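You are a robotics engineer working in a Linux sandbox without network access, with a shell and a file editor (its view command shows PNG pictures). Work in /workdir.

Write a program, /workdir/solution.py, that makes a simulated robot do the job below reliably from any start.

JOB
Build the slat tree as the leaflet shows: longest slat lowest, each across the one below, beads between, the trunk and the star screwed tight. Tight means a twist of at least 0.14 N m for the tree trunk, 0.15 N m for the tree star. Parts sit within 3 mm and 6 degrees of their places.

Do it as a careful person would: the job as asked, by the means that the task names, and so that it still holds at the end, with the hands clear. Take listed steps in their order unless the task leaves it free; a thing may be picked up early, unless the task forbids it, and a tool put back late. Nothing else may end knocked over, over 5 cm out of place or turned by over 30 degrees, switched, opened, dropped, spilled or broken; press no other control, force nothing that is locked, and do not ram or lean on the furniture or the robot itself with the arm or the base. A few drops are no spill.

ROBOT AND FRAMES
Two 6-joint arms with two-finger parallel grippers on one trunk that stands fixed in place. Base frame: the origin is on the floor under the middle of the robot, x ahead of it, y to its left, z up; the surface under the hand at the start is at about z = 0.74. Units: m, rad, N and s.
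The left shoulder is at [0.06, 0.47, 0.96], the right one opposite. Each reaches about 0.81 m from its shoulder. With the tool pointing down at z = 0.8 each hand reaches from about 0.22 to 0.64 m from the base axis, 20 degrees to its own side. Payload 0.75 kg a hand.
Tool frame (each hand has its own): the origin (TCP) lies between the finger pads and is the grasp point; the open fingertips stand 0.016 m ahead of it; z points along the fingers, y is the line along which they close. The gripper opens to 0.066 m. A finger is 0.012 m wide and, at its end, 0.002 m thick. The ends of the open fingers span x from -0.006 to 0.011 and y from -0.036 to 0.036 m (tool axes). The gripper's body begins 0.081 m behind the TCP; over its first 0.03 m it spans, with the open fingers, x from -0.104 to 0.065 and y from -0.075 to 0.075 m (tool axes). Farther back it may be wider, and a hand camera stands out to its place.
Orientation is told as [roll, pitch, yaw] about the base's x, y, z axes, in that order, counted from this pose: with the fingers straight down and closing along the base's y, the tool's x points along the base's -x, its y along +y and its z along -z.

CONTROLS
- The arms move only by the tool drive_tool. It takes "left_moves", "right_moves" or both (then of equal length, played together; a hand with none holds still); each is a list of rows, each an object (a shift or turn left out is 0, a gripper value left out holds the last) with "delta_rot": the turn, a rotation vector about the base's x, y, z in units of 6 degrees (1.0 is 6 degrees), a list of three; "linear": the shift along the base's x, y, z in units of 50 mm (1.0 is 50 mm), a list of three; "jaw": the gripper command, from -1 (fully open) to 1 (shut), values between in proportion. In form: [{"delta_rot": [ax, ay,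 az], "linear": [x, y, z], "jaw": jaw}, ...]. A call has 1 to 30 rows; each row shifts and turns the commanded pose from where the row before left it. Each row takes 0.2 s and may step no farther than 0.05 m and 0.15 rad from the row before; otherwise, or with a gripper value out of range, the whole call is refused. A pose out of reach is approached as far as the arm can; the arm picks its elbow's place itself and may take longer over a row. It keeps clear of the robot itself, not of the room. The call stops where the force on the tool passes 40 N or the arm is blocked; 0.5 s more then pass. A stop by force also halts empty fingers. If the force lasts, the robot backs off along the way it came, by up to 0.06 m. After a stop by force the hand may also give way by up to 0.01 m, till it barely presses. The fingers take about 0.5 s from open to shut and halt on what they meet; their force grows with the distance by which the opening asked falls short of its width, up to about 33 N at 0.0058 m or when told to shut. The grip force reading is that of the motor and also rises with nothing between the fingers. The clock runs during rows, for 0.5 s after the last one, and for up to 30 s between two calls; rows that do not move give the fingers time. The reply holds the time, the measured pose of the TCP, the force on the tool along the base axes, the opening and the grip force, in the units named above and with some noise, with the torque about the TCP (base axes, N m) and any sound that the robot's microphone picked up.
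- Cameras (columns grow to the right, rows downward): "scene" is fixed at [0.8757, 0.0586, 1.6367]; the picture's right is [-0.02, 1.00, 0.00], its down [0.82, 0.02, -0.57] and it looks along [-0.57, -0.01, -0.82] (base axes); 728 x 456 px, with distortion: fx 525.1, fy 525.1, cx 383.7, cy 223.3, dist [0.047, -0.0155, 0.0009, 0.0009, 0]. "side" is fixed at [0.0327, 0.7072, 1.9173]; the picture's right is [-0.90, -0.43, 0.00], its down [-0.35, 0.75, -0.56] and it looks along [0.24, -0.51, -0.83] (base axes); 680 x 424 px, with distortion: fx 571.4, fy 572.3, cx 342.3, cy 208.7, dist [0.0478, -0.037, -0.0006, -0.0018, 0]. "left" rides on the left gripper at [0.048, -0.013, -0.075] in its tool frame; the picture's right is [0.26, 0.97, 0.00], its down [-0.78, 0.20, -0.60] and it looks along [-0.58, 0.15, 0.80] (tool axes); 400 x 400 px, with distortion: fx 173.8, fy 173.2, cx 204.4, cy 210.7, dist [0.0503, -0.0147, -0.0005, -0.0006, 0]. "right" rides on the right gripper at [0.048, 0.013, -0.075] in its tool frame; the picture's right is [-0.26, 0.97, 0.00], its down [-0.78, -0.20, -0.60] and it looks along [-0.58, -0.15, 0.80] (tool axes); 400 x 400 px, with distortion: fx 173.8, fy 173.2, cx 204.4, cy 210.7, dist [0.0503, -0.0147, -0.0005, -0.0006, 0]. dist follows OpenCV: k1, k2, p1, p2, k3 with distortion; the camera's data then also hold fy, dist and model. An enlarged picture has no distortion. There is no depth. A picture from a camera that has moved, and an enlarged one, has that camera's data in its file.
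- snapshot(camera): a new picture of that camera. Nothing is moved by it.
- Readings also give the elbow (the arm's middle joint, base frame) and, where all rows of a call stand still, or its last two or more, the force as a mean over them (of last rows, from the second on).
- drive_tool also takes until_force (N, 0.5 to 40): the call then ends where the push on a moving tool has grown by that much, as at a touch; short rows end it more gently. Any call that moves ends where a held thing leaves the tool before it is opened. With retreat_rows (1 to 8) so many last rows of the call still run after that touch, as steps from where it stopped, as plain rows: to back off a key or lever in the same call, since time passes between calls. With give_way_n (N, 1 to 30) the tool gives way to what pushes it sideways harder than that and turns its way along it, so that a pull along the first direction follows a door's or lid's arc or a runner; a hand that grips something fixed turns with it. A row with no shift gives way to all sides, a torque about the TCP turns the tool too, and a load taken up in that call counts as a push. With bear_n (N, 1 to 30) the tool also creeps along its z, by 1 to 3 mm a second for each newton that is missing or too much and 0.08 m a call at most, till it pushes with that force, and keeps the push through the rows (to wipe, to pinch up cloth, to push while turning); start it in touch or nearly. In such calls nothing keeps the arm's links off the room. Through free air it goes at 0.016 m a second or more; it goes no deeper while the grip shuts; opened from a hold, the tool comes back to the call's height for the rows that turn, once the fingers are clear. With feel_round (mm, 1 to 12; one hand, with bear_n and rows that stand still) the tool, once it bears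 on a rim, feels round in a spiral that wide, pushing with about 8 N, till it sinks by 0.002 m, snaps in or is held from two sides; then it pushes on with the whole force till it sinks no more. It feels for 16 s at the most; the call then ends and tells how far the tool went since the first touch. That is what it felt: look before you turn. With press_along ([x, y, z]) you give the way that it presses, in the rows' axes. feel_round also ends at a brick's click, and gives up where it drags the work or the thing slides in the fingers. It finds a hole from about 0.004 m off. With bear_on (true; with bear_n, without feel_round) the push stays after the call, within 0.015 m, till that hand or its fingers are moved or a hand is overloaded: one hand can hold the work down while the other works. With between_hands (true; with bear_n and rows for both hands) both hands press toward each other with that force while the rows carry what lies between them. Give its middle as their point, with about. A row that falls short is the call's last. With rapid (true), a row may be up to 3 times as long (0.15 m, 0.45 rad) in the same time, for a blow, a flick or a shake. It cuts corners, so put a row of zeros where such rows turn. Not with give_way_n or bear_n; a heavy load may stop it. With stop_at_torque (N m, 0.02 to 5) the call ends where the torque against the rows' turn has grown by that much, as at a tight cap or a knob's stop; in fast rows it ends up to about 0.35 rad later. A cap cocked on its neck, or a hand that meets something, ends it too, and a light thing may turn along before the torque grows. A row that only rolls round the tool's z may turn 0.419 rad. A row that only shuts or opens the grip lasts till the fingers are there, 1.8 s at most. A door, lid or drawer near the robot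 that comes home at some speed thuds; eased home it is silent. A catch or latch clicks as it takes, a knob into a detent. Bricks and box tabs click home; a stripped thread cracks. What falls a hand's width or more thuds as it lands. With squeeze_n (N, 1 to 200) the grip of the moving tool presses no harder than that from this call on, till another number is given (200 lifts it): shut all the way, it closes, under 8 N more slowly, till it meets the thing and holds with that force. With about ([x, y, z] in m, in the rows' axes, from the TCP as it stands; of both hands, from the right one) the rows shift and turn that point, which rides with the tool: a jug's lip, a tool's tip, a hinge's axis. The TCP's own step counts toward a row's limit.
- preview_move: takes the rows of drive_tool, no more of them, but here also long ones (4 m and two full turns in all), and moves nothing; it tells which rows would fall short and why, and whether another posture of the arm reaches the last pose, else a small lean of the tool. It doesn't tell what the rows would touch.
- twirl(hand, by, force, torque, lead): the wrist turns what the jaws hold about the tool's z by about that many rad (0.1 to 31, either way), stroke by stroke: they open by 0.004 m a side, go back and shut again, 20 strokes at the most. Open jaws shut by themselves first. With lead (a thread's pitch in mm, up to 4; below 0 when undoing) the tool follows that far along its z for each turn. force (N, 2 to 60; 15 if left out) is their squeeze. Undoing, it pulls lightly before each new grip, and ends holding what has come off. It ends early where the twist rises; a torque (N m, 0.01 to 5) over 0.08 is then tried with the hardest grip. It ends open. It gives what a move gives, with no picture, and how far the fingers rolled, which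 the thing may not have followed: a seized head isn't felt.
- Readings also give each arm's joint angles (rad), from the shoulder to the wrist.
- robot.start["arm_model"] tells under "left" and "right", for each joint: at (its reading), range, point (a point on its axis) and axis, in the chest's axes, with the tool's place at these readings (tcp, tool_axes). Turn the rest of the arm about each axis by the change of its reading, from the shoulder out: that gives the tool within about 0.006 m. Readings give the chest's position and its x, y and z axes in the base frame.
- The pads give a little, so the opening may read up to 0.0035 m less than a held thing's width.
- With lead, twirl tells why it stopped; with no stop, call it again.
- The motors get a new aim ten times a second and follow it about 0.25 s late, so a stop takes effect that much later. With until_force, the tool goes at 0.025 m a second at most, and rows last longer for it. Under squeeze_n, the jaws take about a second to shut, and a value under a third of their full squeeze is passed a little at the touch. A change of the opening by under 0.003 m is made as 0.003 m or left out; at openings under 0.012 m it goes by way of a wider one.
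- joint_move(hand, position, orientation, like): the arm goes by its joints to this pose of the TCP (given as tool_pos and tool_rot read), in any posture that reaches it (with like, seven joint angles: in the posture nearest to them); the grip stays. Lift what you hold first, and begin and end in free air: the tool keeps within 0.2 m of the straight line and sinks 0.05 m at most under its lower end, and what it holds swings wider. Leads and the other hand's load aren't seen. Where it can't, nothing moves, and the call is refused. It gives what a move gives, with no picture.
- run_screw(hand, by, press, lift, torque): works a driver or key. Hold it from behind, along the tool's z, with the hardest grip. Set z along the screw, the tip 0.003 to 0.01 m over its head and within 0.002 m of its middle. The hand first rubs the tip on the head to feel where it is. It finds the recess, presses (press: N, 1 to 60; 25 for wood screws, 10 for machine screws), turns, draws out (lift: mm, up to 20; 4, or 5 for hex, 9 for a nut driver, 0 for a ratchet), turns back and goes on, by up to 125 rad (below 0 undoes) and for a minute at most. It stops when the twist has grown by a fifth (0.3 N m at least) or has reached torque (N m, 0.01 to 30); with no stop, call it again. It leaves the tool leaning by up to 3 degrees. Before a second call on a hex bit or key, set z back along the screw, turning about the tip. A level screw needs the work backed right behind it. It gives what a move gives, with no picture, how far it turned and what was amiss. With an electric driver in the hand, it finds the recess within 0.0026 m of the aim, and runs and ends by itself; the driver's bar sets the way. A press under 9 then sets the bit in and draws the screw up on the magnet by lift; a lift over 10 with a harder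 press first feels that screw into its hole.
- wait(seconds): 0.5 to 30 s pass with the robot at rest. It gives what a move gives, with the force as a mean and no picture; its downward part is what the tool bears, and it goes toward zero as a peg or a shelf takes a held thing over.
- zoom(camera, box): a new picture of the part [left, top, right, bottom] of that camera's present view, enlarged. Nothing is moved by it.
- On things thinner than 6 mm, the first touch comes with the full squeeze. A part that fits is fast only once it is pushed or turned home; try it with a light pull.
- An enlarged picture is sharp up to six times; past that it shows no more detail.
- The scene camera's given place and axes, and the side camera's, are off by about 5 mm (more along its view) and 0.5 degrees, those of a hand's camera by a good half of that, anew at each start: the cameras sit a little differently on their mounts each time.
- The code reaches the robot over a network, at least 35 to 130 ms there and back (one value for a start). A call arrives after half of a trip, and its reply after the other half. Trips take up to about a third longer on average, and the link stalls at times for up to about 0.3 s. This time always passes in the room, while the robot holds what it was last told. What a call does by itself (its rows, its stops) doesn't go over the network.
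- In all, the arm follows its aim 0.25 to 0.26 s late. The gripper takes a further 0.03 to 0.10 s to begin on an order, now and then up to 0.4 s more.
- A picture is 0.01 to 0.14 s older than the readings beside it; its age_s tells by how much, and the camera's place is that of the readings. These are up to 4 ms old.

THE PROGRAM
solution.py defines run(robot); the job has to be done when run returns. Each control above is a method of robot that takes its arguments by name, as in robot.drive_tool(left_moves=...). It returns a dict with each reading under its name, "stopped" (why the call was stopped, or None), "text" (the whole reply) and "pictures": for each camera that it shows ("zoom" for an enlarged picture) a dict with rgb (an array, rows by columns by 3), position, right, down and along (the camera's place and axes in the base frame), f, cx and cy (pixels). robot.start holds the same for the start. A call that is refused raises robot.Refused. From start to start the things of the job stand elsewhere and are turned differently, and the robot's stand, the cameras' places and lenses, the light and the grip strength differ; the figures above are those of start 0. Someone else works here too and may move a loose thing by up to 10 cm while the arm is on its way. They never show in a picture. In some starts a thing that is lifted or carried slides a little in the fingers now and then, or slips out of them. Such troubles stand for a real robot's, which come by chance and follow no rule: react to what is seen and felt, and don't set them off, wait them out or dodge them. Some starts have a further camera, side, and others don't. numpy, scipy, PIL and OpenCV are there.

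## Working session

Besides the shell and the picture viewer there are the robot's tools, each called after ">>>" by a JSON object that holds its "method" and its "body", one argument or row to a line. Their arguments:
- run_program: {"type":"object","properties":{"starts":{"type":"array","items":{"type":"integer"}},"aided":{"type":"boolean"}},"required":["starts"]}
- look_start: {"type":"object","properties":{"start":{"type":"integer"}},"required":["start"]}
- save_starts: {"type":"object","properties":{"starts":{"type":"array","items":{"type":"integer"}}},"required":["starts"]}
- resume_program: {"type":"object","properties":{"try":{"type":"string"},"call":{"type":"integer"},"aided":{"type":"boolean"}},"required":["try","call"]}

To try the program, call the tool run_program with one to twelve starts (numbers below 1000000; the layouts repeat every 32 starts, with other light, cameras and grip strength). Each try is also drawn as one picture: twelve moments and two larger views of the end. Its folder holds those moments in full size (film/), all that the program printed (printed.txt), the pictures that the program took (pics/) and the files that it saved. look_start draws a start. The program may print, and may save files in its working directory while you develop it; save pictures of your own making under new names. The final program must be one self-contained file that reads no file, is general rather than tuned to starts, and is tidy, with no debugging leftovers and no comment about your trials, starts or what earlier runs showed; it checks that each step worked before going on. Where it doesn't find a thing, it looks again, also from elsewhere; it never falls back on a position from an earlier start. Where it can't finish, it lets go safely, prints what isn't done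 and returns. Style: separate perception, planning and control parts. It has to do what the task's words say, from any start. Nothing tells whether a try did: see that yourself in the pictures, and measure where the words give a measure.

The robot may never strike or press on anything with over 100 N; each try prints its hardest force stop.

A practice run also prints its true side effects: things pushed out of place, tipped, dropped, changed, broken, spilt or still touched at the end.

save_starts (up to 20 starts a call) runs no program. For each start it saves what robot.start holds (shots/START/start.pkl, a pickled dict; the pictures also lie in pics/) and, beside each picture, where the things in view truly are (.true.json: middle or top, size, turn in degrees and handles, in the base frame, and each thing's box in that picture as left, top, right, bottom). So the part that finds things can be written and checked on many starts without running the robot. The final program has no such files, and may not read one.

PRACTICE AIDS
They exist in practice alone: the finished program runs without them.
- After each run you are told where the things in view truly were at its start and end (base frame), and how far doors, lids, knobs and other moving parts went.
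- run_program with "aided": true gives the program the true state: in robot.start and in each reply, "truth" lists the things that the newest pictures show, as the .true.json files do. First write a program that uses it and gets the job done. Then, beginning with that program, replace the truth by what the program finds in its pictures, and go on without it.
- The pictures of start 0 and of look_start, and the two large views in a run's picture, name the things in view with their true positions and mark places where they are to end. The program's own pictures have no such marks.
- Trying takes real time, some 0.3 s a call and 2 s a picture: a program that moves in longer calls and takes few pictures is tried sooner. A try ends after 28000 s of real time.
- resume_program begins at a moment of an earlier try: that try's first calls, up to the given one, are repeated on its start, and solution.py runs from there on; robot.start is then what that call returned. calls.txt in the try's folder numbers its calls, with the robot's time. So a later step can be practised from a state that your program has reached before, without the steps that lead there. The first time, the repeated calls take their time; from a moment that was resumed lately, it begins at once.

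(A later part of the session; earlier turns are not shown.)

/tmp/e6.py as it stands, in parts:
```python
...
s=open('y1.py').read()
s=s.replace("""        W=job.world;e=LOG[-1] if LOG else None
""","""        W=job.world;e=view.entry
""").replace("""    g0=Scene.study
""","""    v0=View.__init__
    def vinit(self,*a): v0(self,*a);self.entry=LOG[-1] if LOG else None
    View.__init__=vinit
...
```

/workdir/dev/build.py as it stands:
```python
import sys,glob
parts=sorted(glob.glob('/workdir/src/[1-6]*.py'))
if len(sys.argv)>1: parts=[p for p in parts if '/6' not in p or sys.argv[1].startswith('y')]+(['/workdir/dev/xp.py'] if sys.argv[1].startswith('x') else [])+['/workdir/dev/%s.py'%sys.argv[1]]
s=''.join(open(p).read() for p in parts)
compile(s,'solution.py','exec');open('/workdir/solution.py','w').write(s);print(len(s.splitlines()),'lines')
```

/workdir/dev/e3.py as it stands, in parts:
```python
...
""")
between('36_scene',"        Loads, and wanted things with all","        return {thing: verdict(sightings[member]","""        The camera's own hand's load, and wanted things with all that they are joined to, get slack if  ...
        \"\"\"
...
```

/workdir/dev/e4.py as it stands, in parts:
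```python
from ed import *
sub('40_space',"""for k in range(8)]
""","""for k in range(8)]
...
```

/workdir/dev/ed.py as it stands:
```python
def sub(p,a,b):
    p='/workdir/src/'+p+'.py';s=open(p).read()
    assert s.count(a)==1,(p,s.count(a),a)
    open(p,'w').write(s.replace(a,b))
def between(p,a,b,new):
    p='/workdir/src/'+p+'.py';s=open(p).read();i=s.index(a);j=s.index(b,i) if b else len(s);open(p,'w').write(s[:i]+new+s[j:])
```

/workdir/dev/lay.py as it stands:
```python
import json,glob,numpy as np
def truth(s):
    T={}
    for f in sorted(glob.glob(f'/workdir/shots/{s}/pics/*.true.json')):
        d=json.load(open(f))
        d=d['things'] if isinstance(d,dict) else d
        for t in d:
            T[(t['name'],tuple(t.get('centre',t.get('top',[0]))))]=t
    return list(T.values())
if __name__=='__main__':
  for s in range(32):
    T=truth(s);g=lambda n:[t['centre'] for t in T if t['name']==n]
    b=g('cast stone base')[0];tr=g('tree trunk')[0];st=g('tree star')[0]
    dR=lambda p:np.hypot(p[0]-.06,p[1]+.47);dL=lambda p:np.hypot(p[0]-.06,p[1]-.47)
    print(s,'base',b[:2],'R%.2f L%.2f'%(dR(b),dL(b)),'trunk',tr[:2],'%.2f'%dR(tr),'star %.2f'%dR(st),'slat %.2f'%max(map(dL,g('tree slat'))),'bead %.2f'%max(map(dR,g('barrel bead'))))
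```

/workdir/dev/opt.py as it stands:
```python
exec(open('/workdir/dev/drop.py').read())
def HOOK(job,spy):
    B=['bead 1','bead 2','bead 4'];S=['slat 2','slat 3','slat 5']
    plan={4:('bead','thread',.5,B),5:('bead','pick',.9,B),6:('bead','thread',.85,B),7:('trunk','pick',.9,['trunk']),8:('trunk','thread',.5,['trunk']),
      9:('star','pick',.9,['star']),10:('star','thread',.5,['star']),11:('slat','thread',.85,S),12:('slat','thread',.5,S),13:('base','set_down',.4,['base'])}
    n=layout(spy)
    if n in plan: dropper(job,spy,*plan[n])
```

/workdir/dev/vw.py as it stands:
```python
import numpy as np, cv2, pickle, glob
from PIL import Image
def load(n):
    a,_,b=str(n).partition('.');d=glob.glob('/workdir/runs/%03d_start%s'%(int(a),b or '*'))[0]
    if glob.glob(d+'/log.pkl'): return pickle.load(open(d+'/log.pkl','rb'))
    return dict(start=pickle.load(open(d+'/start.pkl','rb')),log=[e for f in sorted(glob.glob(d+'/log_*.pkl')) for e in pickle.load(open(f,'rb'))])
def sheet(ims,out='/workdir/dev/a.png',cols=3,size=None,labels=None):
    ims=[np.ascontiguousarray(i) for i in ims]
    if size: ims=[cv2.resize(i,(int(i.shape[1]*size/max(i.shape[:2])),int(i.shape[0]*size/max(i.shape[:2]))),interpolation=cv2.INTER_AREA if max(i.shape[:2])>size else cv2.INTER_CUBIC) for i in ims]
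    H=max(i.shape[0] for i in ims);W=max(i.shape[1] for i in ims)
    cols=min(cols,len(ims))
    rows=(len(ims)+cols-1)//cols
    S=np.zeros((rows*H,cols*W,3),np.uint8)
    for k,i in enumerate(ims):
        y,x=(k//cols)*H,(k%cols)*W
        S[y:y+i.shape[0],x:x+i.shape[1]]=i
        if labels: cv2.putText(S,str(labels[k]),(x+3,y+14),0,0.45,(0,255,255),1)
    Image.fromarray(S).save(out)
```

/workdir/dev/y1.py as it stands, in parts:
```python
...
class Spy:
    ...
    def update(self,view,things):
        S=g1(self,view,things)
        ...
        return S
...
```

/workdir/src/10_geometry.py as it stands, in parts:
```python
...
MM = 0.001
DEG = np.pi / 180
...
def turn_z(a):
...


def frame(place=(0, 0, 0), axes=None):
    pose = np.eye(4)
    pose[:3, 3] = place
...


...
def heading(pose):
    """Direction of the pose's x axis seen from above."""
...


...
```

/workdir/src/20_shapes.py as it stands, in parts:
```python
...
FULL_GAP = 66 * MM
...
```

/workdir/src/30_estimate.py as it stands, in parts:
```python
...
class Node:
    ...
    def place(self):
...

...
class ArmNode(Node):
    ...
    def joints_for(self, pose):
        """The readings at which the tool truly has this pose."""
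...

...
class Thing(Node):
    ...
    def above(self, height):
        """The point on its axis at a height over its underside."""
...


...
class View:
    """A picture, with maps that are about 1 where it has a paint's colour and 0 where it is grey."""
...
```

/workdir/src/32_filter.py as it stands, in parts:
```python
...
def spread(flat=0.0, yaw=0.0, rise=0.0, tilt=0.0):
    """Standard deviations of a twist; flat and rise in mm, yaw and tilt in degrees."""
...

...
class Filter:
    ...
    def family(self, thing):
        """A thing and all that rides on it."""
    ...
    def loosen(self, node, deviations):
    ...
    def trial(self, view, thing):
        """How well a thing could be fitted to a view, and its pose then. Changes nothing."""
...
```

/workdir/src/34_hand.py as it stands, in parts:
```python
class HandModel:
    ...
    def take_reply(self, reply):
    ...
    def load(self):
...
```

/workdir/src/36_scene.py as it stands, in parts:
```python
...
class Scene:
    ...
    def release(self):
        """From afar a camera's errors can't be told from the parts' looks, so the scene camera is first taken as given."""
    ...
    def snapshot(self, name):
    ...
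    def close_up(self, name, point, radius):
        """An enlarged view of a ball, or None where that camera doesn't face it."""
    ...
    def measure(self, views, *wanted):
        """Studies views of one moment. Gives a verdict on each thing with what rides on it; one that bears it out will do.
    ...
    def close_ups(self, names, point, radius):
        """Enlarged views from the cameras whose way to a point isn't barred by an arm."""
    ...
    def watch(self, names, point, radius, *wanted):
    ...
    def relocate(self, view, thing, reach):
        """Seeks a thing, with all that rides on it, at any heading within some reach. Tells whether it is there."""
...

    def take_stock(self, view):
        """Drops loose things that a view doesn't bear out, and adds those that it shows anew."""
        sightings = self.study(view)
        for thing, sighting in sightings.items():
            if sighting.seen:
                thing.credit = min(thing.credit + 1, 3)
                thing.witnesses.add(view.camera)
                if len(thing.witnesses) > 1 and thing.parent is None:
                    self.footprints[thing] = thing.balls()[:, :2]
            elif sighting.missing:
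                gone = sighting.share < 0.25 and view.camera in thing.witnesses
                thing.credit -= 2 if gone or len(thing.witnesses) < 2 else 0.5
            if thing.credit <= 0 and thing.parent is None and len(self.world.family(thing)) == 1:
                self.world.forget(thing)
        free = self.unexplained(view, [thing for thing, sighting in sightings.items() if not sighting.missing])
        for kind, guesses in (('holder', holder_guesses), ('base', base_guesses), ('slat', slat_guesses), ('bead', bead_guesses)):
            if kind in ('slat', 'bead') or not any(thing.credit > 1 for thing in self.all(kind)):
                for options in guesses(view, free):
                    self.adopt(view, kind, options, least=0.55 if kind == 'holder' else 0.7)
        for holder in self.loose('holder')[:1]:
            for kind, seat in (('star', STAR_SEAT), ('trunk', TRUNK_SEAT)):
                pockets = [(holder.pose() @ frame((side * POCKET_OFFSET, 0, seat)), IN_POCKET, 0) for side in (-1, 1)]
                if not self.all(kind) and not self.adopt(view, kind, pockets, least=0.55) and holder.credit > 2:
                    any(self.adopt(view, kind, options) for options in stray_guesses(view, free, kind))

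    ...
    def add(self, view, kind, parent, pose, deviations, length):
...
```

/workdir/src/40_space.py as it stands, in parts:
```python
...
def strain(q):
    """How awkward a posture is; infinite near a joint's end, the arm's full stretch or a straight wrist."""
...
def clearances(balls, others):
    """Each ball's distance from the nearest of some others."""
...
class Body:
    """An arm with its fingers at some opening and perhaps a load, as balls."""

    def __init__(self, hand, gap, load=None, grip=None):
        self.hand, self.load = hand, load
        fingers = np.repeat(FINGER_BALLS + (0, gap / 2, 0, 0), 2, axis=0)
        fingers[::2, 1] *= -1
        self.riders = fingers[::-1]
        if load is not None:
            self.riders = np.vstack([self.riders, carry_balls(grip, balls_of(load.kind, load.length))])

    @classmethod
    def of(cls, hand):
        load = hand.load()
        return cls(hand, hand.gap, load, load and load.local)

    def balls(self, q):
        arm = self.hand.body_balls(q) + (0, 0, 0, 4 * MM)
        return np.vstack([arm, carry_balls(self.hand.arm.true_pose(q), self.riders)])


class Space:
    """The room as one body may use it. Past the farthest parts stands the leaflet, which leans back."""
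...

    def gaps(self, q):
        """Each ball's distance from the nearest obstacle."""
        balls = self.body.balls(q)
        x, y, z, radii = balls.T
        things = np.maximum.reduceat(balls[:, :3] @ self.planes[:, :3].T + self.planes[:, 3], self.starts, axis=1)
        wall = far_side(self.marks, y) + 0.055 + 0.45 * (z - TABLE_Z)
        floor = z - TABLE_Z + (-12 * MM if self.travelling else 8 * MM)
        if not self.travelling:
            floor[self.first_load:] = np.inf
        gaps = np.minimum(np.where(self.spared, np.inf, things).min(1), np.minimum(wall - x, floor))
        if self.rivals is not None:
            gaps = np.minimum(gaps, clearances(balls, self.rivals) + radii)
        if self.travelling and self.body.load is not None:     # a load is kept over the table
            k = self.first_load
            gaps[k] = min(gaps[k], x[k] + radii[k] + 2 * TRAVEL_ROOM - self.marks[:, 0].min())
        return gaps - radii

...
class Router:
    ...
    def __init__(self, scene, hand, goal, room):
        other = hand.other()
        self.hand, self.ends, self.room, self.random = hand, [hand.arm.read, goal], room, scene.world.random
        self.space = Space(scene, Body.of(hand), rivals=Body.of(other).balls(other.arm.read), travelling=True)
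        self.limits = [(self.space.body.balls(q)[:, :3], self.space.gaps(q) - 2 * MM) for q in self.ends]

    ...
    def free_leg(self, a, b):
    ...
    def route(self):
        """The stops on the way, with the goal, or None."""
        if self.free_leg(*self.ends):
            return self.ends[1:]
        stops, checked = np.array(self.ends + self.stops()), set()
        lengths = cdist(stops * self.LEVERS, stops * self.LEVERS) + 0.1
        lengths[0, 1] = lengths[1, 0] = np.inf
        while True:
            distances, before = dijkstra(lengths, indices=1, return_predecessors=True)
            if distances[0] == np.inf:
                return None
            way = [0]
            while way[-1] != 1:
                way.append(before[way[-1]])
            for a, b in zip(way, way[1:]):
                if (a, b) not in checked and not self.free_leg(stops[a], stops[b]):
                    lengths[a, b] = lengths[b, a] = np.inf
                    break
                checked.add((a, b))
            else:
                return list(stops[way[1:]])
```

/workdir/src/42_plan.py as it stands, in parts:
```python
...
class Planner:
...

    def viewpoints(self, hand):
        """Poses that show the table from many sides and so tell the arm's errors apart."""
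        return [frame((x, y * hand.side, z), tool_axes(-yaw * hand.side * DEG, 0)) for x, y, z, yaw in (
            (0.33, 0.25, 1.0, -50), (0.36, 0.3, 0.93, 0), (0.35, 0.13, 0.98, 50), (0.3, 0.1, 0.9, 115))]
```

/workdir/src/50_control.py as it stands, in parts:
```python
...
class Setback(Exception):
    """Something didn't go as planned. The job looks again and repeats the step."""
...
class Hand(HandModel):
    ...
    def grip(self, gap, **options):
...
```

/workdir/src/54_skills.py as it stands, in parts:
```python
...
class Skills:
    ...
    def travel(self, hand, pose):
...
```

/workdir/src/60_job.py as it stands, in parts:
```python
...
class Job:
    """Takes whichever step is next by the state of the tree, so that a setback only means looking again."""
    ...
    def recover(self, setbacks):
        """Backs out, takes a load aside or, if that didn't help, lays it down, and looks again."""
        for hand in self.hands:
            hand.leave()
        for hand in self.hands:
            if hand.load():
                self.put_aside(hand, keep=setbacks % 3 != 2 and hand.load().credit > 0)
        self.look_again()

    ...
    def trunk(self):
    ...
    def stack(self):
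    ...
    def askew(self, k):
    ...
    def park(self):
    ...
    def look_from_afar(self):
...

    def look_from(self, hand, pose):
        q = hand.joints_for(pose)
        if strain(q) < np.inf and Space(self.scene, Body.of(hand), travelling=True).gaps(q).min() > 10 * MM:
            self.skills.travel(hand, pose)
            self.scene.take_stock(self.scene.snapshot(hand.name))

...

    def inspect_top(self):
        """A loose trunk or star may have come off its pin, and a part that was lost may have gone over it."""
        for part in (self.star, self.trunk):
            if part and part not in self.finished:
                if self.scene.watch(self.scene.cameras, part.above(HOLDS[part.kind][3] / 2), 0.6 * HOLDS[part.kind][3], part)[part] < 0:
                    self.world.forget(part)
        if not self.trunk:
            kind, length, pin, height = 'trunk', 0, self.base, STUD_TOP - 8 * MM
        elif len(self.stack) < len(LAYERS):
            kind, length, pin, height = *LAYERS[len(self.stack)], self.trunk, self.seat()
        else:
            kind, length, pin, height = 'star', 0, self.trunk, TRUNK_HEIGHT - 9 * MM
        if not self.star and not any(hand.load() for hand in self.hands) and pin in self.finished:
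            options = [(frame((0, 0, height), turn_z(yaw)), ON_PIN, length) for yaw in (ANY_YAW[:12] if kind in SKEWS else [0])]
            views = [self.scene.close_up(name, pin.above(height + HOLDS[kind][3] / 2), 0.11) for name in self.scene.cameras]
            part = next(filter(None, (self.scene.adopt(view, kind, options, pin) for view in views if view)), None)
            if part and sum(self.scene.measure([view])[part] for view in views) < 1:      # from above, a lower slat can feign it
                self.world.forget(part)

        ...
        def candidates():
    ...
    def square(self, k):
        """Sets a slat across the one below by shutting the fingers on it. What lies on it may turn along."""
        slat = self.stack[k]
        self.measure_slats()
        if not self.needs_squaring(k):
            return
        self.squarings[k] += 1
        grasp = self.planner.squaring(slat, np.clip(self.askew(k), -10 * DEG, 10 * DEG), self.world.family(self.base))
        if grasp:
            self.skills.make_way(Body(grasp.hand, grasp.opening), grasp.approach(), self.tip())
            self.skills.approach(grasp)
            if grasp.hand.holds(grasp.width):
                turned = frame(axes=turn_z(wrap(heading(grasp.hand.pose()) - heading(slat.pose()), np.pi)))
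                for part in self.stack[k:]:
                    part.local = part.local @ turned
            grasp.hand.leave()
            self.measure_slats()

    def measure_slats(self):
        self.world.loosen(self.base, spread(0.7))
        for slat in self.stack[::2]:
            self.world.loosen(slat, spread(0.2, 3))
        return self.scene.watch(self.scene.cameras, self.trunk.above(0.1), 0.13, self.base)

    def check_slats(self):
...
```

```bash
cd /workdir; : > dev/opt.py; cat > dev/e.py <<'EOF'
from ed import *
between('60_job','    def look_from(self, hand, pose):','    def inspect_top(self):','''    def look_round(self, enough=lambda: False):
        """Each empty hand in turn shows its camera the table from several sides, till enough is found."""
        for hand in self.hands:
            if not hand.load() and not enough():
                self.park()
                hand.grip(FULL_GAP)
                for pose in self.planner.viewpoints(hand):
                    if not enough() and self.planner.is_free(hand, pose):
                        self.skills.travel(hand, pose)
                        self.scene.take_stock(self.scene.snapshot(hand.name))
                self.park()

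    def survey(self):
        for name in self.scene.fixed:
            self.scene.take_stock(View(self.scene.cameras[name], self.robot.start['pictures'][name]))
        self.park()
        self.look_from_afar()
        self.scene.release()
        self.look_round()
        self.finished.add('survey')

    def locate_tree(self):
        """Makes sure of the place and heading of what has been built so far."""
        base = self.base
        self.world.loosen(base, spread(1, 3))
        views = [view for view in (self.scene.close_up(name, base.above(0.1), 0.19) for name in self.scene.fixed) if view]
        if self.scene.measure(views, base)[base] < 1:
            any(self.scene.relocate(view, base, 0.12) for view in views)
        if self.scene.trace_slats(views, base)[base] < 1 and self.trunk in self.finished:
            raise Setback('the tree is not to be seen')
        self.planner.work_spot = base.place()[:2]

''')
sub('60_job','''        for hand in self.hands:
            for pose in self.planner.viewpoints(hand):
                if not candidates() and not hand.load():
                    self.look_from(hand, pose)
''','''        self.look_round(candidates)
''')
sub('60_job','''        return self.scene.watch(self.scene.cameras, self.trunk.above(0.1), 0.13, self.base)
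''','''        return self.scene.trace_slats(self.scene.close_ups(self.scene.cameras, self.trunk.above(0.1), 0.13), self.base)
''')
sub('60_job','''        self.squarings[k] += 1
''','''        self.squarings[k] += 1 if abs(self.askew(k)) < 12 * DEG else 0.25
''')
sub('36_scene','''    def take_stock(self, view):
''','''    def trace_slats(self, views, base):
        """Measures the tree. A slat that doesn't show where it was may have been spun, and is tried at all headings."""
        def merit(local):
            slat.local = local
            return sum(self.world.trial(view, slat)[0].merit for view in views if view)

        verdicts = self.measure(views, base)
        spun = [part for part in self.world.family(base) if part.kind == 'slat' and verdicts[part] < 0]
        for slat in spun + spun[1:]:
            self.world.loosen(slat, spread(0, 5))
            slat.local = max([slat.local @ frame(axes=turn_z(yaw)) for yaw in np.arange(12) * 15 * DEG], key=merit)
        return self.measure(views, base) if spun else verdicts

    def take_stock(self, view):
''')
sub('42_plan','''    def viewpoints(self, hand):
''','''    def is_free(self, hand, pose):
        q = hand.joints_for(pose)
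        return strain(q) < np.inf and Space.for_travel(self.scene, hand).gaps(q).min() > 12 * MM

    def viewpoints(self, hand):
''')
sub('40_space','''    def gaps(self, q):
        """Each ball's''','''    @classmethod
    def for_travel(cls, scene, hand):
        other = hand.other()
        return cls(scene, Body.of(hand), rivals=Body.of(other).balls(other.arm.read), travelling=True)

    def gaps(self, q):
        """Each ball's''')
sub('40_space','''        other = hand.other()
        self.hand, self.ends, self.room, self.random = hand, [hand.arm.read, goal], room, scene.world.random
        self.space = Space(scene, Body.of(hand), rivals=Body.of(other).balls(other.arm.read), travelling=True)
''','''        self.hand, self.ends, self.room, self.random = hand, [hand.arm.read, goal], room, scene.world.random
        self.space = Space.for_travel(scene, hand)
''')
sub('40_space','''        if self.free_leg(*self.ends):
            return self.ends[1:]
''','''        if clearances(self.space.body.balls(self.ends[1]), self.space.rivals).min() < -5 * MM:
            return None
        if self.free_leg(*self.ends):
            return self.ends[1:]
''')
EOF
(cd dev && python e.py); cat dev/fall.sh; sed -n 1,200p dev/fake.py | head -90
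```

```text
export OMP_NUM_THREADS=1; (python fake.py $(seq -s, 0 15) > f1.txt 2>&1 &  python fake.py $(seq -s, 16 31) > f2.txt 2>&1; wait); cat f1.txt f2.txt | grep -v "^The tree\|^Not done" | uniq > f.txt
"""Kinematic stand-in: belief = truth, for checking the planning on all layouts."""
from lib import *
from lay import truth
import time
class Fake:
    class Refused(Exception): pass
    def __init__(s,n):
        s.start=pickle.load(open(f'../shots/{n}/start.pkl','rb'));s.clock=0;s.state=dict(s.start);s.job=None;s.calls=0;s.tw=0
    def drive_tool(s,**k):
        name=[a for a in k if a.endswith('_moves')][0][:-6];h=[h for h in s.job.hands if h.name==name][0];s.calls+=1
        pose=h.reading.copy();rows=k[name+'_moves'];s.clock+=.2*len(rows)+.7;st=s.state
        for r in rows:
            assert norm(r.get('linear',[0]*3))<=1 and norm(r.get('delta_rot',[0]*3))*6*DEG<=.419
            pose=frame(pose[:3,3]+50*MM*np.array(r.get('linear',[0]*3)),turn(6*DEG*np.array(r.get('delta_rot',[0]*3)))@pose[:3,:3])
            if 'jaw' in r: st[name+'_finger_gap']=max((1-r['jaw'])/2*FULL_GAP,getattr(h,'want',0) if r['jaw']==1 else 0)
        st[name+'_tool_pos']=pose[:3,3];st[name+'_tool_rot']=Rotation.from_matrix(pose[:3,:3]@POINTING_DOWN).as_euler('xyz');st['stopped']=None
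        if len(rows)>1 and rows[0].get('delta_rot') and 'linear' not in rows[0]: s.tw+=1
        st[name+"_contact_force"]=[0,0,0];st[name+'_ft_torque']=[0,0,.3 if s.tw%14 in(12,13) or rows[0].get('delta_rot')==[0,0,-.25] else 0]
        return st
Hand.SAG=Hand.DRAG=np.zeros(6)
_h=Hand.holds
def holds(s,w,*a): s.want=w;return _h(s,w,*a)
Hand.holds=holds
_p=Hand.press
def press(s,sh):
    if s.opening==0 or (s.load() and s.load().kind in('trunk','star') and s.load().place()[2]>.755 and getattr(s,'n',0)%2): s.lag=s.lag+sh;s.n=0
    else: _p(s,sh)
Hand.press=press
def ease(s): s.lag=np.zeros(3)
Hand.ease=ease
_sp=Skills.spin
def spin(h,e):
    _sp(h,e);p=[t for t in h.world.things if t.kind=='trunk'][0];p.local[2,3]=max(p.local[2,3]-.002,BASE_HEIGHT);return False
Skills.spin=staticmethod(spin)
_st=Skills.stroke
def stroke(h,p,per):
    r=_st(h,p,per);p.local[2,3]=max(p.local[2,3]-.002,.17);return r
Skills.stroke=staticmethod(stroke)
PIC=[0]
def pic(s,*a): PIC[0]+=1;return True
Scene.snapshot=Scene.close_up=Scene.view=pic
Scene.take_stock=Scene.note_clutter=lambda s,v:None
Scene.close_ups=lambda s,*a:[]
Scene.release=lambda s:None
Scene.measure=lambda s,v,*w:dict.fromkeys(s.world.things,1)
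Scene.watch=lambda s,*w:dict.fromkeys(s.world.things,1)
Scene.adopt=lambda s,*a,**k:None
OUT=[]
def spy(cls,name,fmt):
    f=getattr(cls,name)
    def g(s,*a,**k):
        r=f(s,*a,**k);t=fmt(s,r,*a)
        if t: OUT.append(t)
        return r
    setattr(cls,name,g)
spy(Skills,'pick',lambda s,r,g:'%s%s%s%d%s%s'%(g.thing.kind[:2]*(not g.thing.length),'%d'%(g.thing.length*1000) if g.thing.length else '',g.hand.name[0].upper(),round(g.style[1]/DEG),'%+d'%round(g.style[2]/MM) if g.style[2] else '','~' if g.cost>.5*abs(g.style[1])+12*abs(g.style[2])+1e-6 else ''))
spy(Skills,'draw',lambda s,r,g:'RAKE[%s %d %.2f]'%(g.hand.name,g.style[1]/DEG,g.cost))
spy(Skills,'set_down',lambda s,r,h,t:'(%.2f,%.2f)'%tuple(t.point()[:2]))
spy(Skills,'carry_over',lambda s,r,h,t,*a:'f%d'%((t.depth-r[1])/MM) if t.depth-r[1]>.05 else '')
spy(Job,'collar_plan',lambda s,r:'col[%d %d %d]'%(wrap(r[1][0]-r[0][0].other().azimuth(s.base.place()))/DEG,r[1][1]/DEG,r[1][2]/DEG))
spy(Skills,'hold_down',lambda s,r,h,b,y,l:'hold[%s %d %d]'%(h.name[0],(y-h.azimuth(b.place()))/DEG,l/DEG))
spy(Router,'route',lambda s,r:('' if r and len(r)<4 else 'VIA%s'%(r and len(r)))+('STRAIN' if strain(s.ends[1])==np.inf else ''))
def att(j,name,step):
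    try: step();return True
    except Setback as e: OUT.append('[[%s: %s]]'%(name,e));j.setbacks[name]+=3;return False
def play(n):
    r=Fake(n);r.job=j=Job(r);from_truth(j.world,truth(n));[setattr(t,"credit",3) for t in j.world.things];OUT.clear();PIC[0]=0
    for t in j.world.things: j.scene.footprints[t]=t.balls()[:,:2];t.witnesses={1,2}
    j.attempt=partial(att,j);t=time.time();j.run();print(n,'%ds'%(time.time()-t),' '.join(OUT),flush=True);return j
if __name__=='__main__':
    for n in (map(int,sys.argv[1].split(',')) if len(sys.argv)>1 else range(32)): play(n)
```

```bash
cd /workdir; cat > dev/e.py <<'EOF'
from ed import *
sub('36_scene','''            return sum(self.world.trial(view, slat)[0].merit for view in views if view)
''','''            return max(25, sum(self.world.trial(view, slat)[0].merit for view in views if view))
''')
sub('36_scene','spun + spun[1:]','spun + spun[:-1]')
EOF
(cd dev && python e.py); cat dev/lib.py | head -60; cat dev/tr.sh; W=200 dev/tr.sh 29.107 440 500 | head -60; ls runs/029_start107 | head -80 | tr '\n' ' '
```

```text
import glob,pickle,sys,numpy as np,cv2
from vw import load,sheet
for _f in sorted(glob.glob('/workdir/src/[1-6]*.py')): exec(compile(open(_f).read(),_f,'exec'))
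np.set_printoptions(precision=2,suppress=True,linewidth=200)
def overlay(W,view,things=None,scale=1,fingers=False,gamma=0.75):
    im=(255*np.clip(view.rgb/255,0,1)**gamma).astype(np.uint8)
    if scale!=1: im=cv2.resize(im,None,fx=scale,fy=scale,interpolation=cv2.INTER_CUBIC)
    im=np.ascontiguousarray(im)
    def dot(p,c): cv2.circle(im,tuple(int(v) for v in np.round((p+.5)*scale-.5)),1 if scale>1 or view.lens.focal[0]>400 else 0,c,-1)
    for t in W.traces(view,W.things if things is None else things):
        for p in view.pixels(carry(t.thing.pose(),t.points)): dot(p,(255,0,255) if t.piece.paint!='red' else (0,255,255))
    if fingers:
        for h in W.hands:
            for f in h.fingers:
                for s in f.solids:
                    for p in view.pixels(carry(f.pose(),outline(view,f,s)[0])): dot(p,(255,255,0))
    return im
def from_truth(W,truth,flat=0.4,yaw=0.4):
    for t in truth:
        n=t['name'];z=TABLE_Z;L=0
        if n=='tree slat': L=t['size'][0];k,sh='slat',slat_shape(L)
        elif n=='barrel bead': k,sh='bead',bead_shape()
        elif n=='cast stone base': k,sh='base',base_shape()
        elif n=='tree trunk': k,sh,z='trunk',trunk_shape(),TABLE_Z+TRUNK_SEAT
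        elif n=='tree star': k,sh,z='star',star_shape(),TABLE_Z+STAR_SEAT
        elif n=='trunk holder': k,sh='holder',holder_shape()
        else: continue
        W.enter(Thing(k,sh,W.allot(spread(flat,yaw,0.05,0.03)),frame(t['centre'][:2]+[z],turn_z(t['yaw']*DEG)),None,L))
#!/bin/bash
# tr.sh RUN.START FROM TO [exclude pattern]
r=$(printf %03d ${1%.*}); awk -v a=$2 -v b=$3 '$1+0>=a && $1+0<=b' /workdir/runs/${r}_start${1#*.}/trace.txt | cut -c1-${W:-125} | grep -Ev "${4:-press }"
 440   723   . ri 0.3mm 0.2deg ho9 be9 be9 be9 st9 sl8 0.2s
 442   726   . ri 0.3mm 0.1deg ho8 ba8 be9 be9 be9 sl9 0.1s
 444   730   . ri 0.7mm 0.1deg ho9 BA5 sl7 be9 be9 be9 be9 st9 tr8 sl6 SL0 0.7s
 446   735   . ri 0.1mm 0.1deg ba6 sl9 be9 be0? tr6 sl9 sl7 SL0 0.4s
 446   735   SETBACK no slat is to be seen
 446   735  recover 2
 446   735   look_again
 447   737    !! stopped in row 5 (left hand): the force on the tool passed its limit at 40 N (the readings are from after the stop); the commanded pose is now the measured one []
 447   737    SETBACK the left hand was stopped: stopped in row 5 (left hand): the force on the tool passed its limit at 40 N (the readings are from after the stop); the commanded pose is now the meas
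 447   737  recover 3
 447   737   look_again
 449   744    locate_tree
 451   744     . scz 0.0mm 0.0deg ho9 ba7 sl8 sl9 be9 be9 be2? st9 tr9 sl9 sl6 SL0 0.5s
 451   744     . siz 0.1mm 0.0deg ba8 sl9 sl9 be9 be9 be9 be9 tr9 sl9 sl7 SL0 0.5s
 451   744       again sc SL0(-94)
 451   744       again si SL0(-82)
 451   744    inspect_top
 457   744    . sc 0.0mm 0.0deg ho9 ba8 sl7? sl9 be9 be9 be9 be8 st9 tr9 sl9 sl6 SL0 0.5s
 457   744    . si 0.0mm 0.0deg ho7 ba8 sl9 sl9 be9 be9 be9 be8 st9 tr9 sl9 sl7 SL0 0.5s
 458   744    . scz 0.0mm 0.0deg ho9 ba6 sl8 sl9 be9 be9 be9 be9 st8 tr8 sl9 sl6 SL0 0.6s
 459   744    . scz 0.0mm 0.0deg ba7 sl8 sl9 be9 be2? tr9 sl9 sl6 SL0 0.4s
 460   744    . scz 0.0mm 0.0deg ho9 ba6 sl8 sl9 be9 be9 be9 be9 be2? st9 tr9 sl9 sl6 SL0 0.6s
 461   744    . scz 0.0mm 0.0deg ba6 sl8 sl9 be9 be2? tr9 sl9 SL5 SL0 0.5s
 461   744    = holder(3,4) base(3,4) slat90(3,4) slat115(3,4) bead(3,4) bead(3,4) bead(3,4) bead(3,4) bead(3,3) star(3,4) trunk(3,4) slat65(3,4) slat190(2,4) slat165(-22,2)
 461   744  add_layer
 463   757   . le 0.2mm 0.1deg sl9 sl9 sl9 0.1s
 465   761   . le 0.2mm 0.1deg sl9 sl9 sl9 0.1s
 467   764   . le 0.2mm 0.0deg BA5 sl9 sl9 be9 be9 tr0? sl9 sl6 SL0 0.5s
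 469   769   . le 0.6mm 0.1deg ho9 ba8 sl9 sl9? sl9 sl0? 0.4s
 471   774   . ri 0.2mm 0.1deg ho9 be9 be9 be9 st9 sl9 0.1s
 473   778   . ri 0.3mm 0.1deg ho9 ba7 be9 be9 be9 sl9 0.1s
 475   781   . ri 0.6mm 0.2deg ho9 BA5 sl6 be9 be9 be9 be9 st9 tr8 sl6 SL0 0.7s
 477   786   . ri 0.5mm 0.1deg ho9 BA5 sl9 be9 be7 be1? tr5? sl7 sl7 SL0 0.8s
 477   786   SETBACK no slat is to be seen
 477   786  recover 4
 477   786   look_again
 479   794    locate_tree
 481   794     . scz 0.0mm 0.0deg ho9 ba7 sl8 sl9 be9 be9 be2? st9 tr9 sl9 sl6 SL0 0.5s
 481   794     . siz 0.0mm 0.0deg ba8 sl9 sl9 be9 be9 be9 be9 tr9 sl9 sl7 SL0 0.5s
 481   794       again sc SL0(-94)
 481   794       again si SL0(-82)
 481   794    inspect_top
 487   794    . sc 0.0mm 0.0deg ho9 ba8 sl7? sl9 be9 be9 be9 be9 st9 tr9 sl9 sl6 SL0 0.5s
 487   794    . si 0.0mm 0.0deg ho7 ba8 sl9 sl9 be9 be9 be9 be8 st9 tr9 sl9 sl7 SL0 0.6s
 488   794    . scz 0.0mm 0.0deg ho9 ba7 sl8 sl9 be9 be9 be9 be9 st9 tr8 sl9 sl6 SL0 0.5s
 489   794    . scz 0.0mm 0.0deg ba7 sl8 sl9 be9 be2? tr9 sl9 sl6 SL0 0.5s
 490   794    . scz 0.0mm 0.0deg ho9 ba6 sl8 sl9 be9 be9 be9 be9 be2? st9 tr9 sl9 sl6 SL0 0.5s
 491   794    . scz 0.0mm 0.0deg ba6 sl8 sl9 be9 be2? tr9 sl9 SL5 SL0 0.6s
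 491   794    = holder(3,4) base(3,4) slat90(3,4) slat115(3,4) bead(3,4) bead(3,4) bead(3,4) bead(3,4) bead(3,3) star(3,4) trunk(3,4) slat65(3,4) slat190(2,4) slat165(-36,2)
 491   794  add_layer
 493   808   . le 0.1mm 0.1deg sl9 sl9 sl9 0.1s
 495   811   . le 0.2mm 0.1deg sl9 sl9 sl9 0.1s
 497   814   . le 0.2mm 0.1deg ba6 sl9 sl9 be9 be9 tr0? sl9 sl6 SL0 0.4s
 499   819   . le 0.4mm 0.1deg ho9 ba8 sl9 sl9? sl9 sl0? 0.4s
calls.txt film film.png log_00.pkl log_01.pkl log_02.pkl log_03.pkl log_04.pkl printed.txt solution.py start.pkl state_0000.pkl state_0028.pkl state_0056.pkl state_0105.pkl state_0193.pkl state_0234.pkl state_0279.pkl state_0294.pkl state_0308.pkl state_0357.pkl state_0401.pkl state_0416.pkl state_0430.pkl state_0446.pkl state_0447.pkl state_0461.pkl state_0477.pkl state_0491.pkl state_0507.pkl state_0508.pkl state_0522.pkl state_0538.pkl trace.txt 
```

```bash
cd /workdir/dev; cat > rs.py <<'EOF'
"""offline: restore a job's state from a run and get at its logged pictures"""
from lib import *
def folder(n):
    a,_,b=str(n).partition('.');return glob.glob('/workdir/runs/%03d_start%s'%(int(a),b or '*'))[0]
def job_at(run,n):
    class Un(pickle.Unpickler):
        def persistent_load(s,p): return None if p=='robot' else globals()[p[2:]]
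        def find_class(s,m,n):
            return globals()[n] if n in globals() and not m.startswith(('numpy','collections')) else super().find_class(m,n)
    name,d=Un(open(folder(run)+'/state_%04d.pkl'%n,'rb')).load()
    job=Job.__new__(Job);job.__dict__.update(d);return job
def log(run):
    return {e['n']:e for f in sorted(glob.glob(folder(run)+'/log_*.pkl')) for e in pickle.load(open(f,'rb'))}
def view_at(job,L,n):
    m=max(k for k in L if k<n and L[k]['kind']=='move')
    for h in job.hands: h.take_reply(L[m]['r'])
    return View(job.scene.cameras[L[n]['cam']],L[n]['pic'])
EOF
cat > t.py <<'EOF'
from rs import *
import time
j=job_at('29.107',447);L=log('29.107')
V=[view_at(j,L,450),view_at(j,L,451)]
print([round(heading(s.pose())/DEG,1) for s in j.stack[::2]])
t=time.time();v=j.scene.trace_slats(V,j.base);print(time.time()-t)
print([(round(heading(s.pose())/DEG,1),v[s]) for s in j.stack[::2]])
print([(t['size'][0],t['yaw'],t['centre']) for t in L[458]['truth'] if t['name']=='tree slat'])
EOF
python t.py
```

```text
[-71.0, 18.7]
2.6741788387298584
[(-71.1, 1), (119.4, 1)]
[(0.19, 109.0, [0.333, -0.048, 0.805]), (0.165, -61.0, [0.334, -0.047, 0.83]), (0.115, -88.0, [0.522, 0.104, 0.745]), (0.09, -80.0, [0.355, 0.096, 0.745]), (0.065, -75.0, [0.47, 0.12, 0.745])]
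```

```bash
cd /workdir/dev; timeout 550 python fake.py 2,7,14 | cut -c1-420; cd ..; python dev/build.py y1
```

```text
Not done: screw the star tight; check the tree
2 15s beR-25 (0.27,-0.18) baR0 (0.34,-0.04) trR0 hold[l -24 56] col[63 56 36] 190L25 beR0 165L-35 beR15 90L0~ (0.33,0.24) RAKE[left -43 0.00] [[thread slat 3: the slat was out of reach]] 140L35~ beR-15 115L-35 beR0 90L-25 beR0 65L43 stR0 hold[l -24 56] [[screw the star tight: the star does not come tight]] hold[l -24 56] [[screw the star tight: the star does not come tight]] hold[l -24 56] [[screw the star tight: the
The tree is built.
7 8s baL15 (0.35,-0.05) trR35 hold[l -28 56] col[63 56 36] 190L25 beR0 165L43~ beR0 140L-25 beR0 115L35~ beR0 90L25 beR43 65L43 stR0 hold[l -20 56]
Not done: screw the star tight; check the tree
14 13s baR15 (0.34,-0.04) trR0 hold[l -24 56] col[63 56 36] 190L25 beR0 165L-35 beR0 140L25~ beR0 115L43 beR0 90L25 beR0 65L43 stR0 hold[l -24 56] [[screw the star tight: the star does not come tight]] hold[l -24 56] [[screw the star tight: the star does not come tight]] hold[l -24 56] [[screw the star tight: the star does not come tight]]
2816 lines
```

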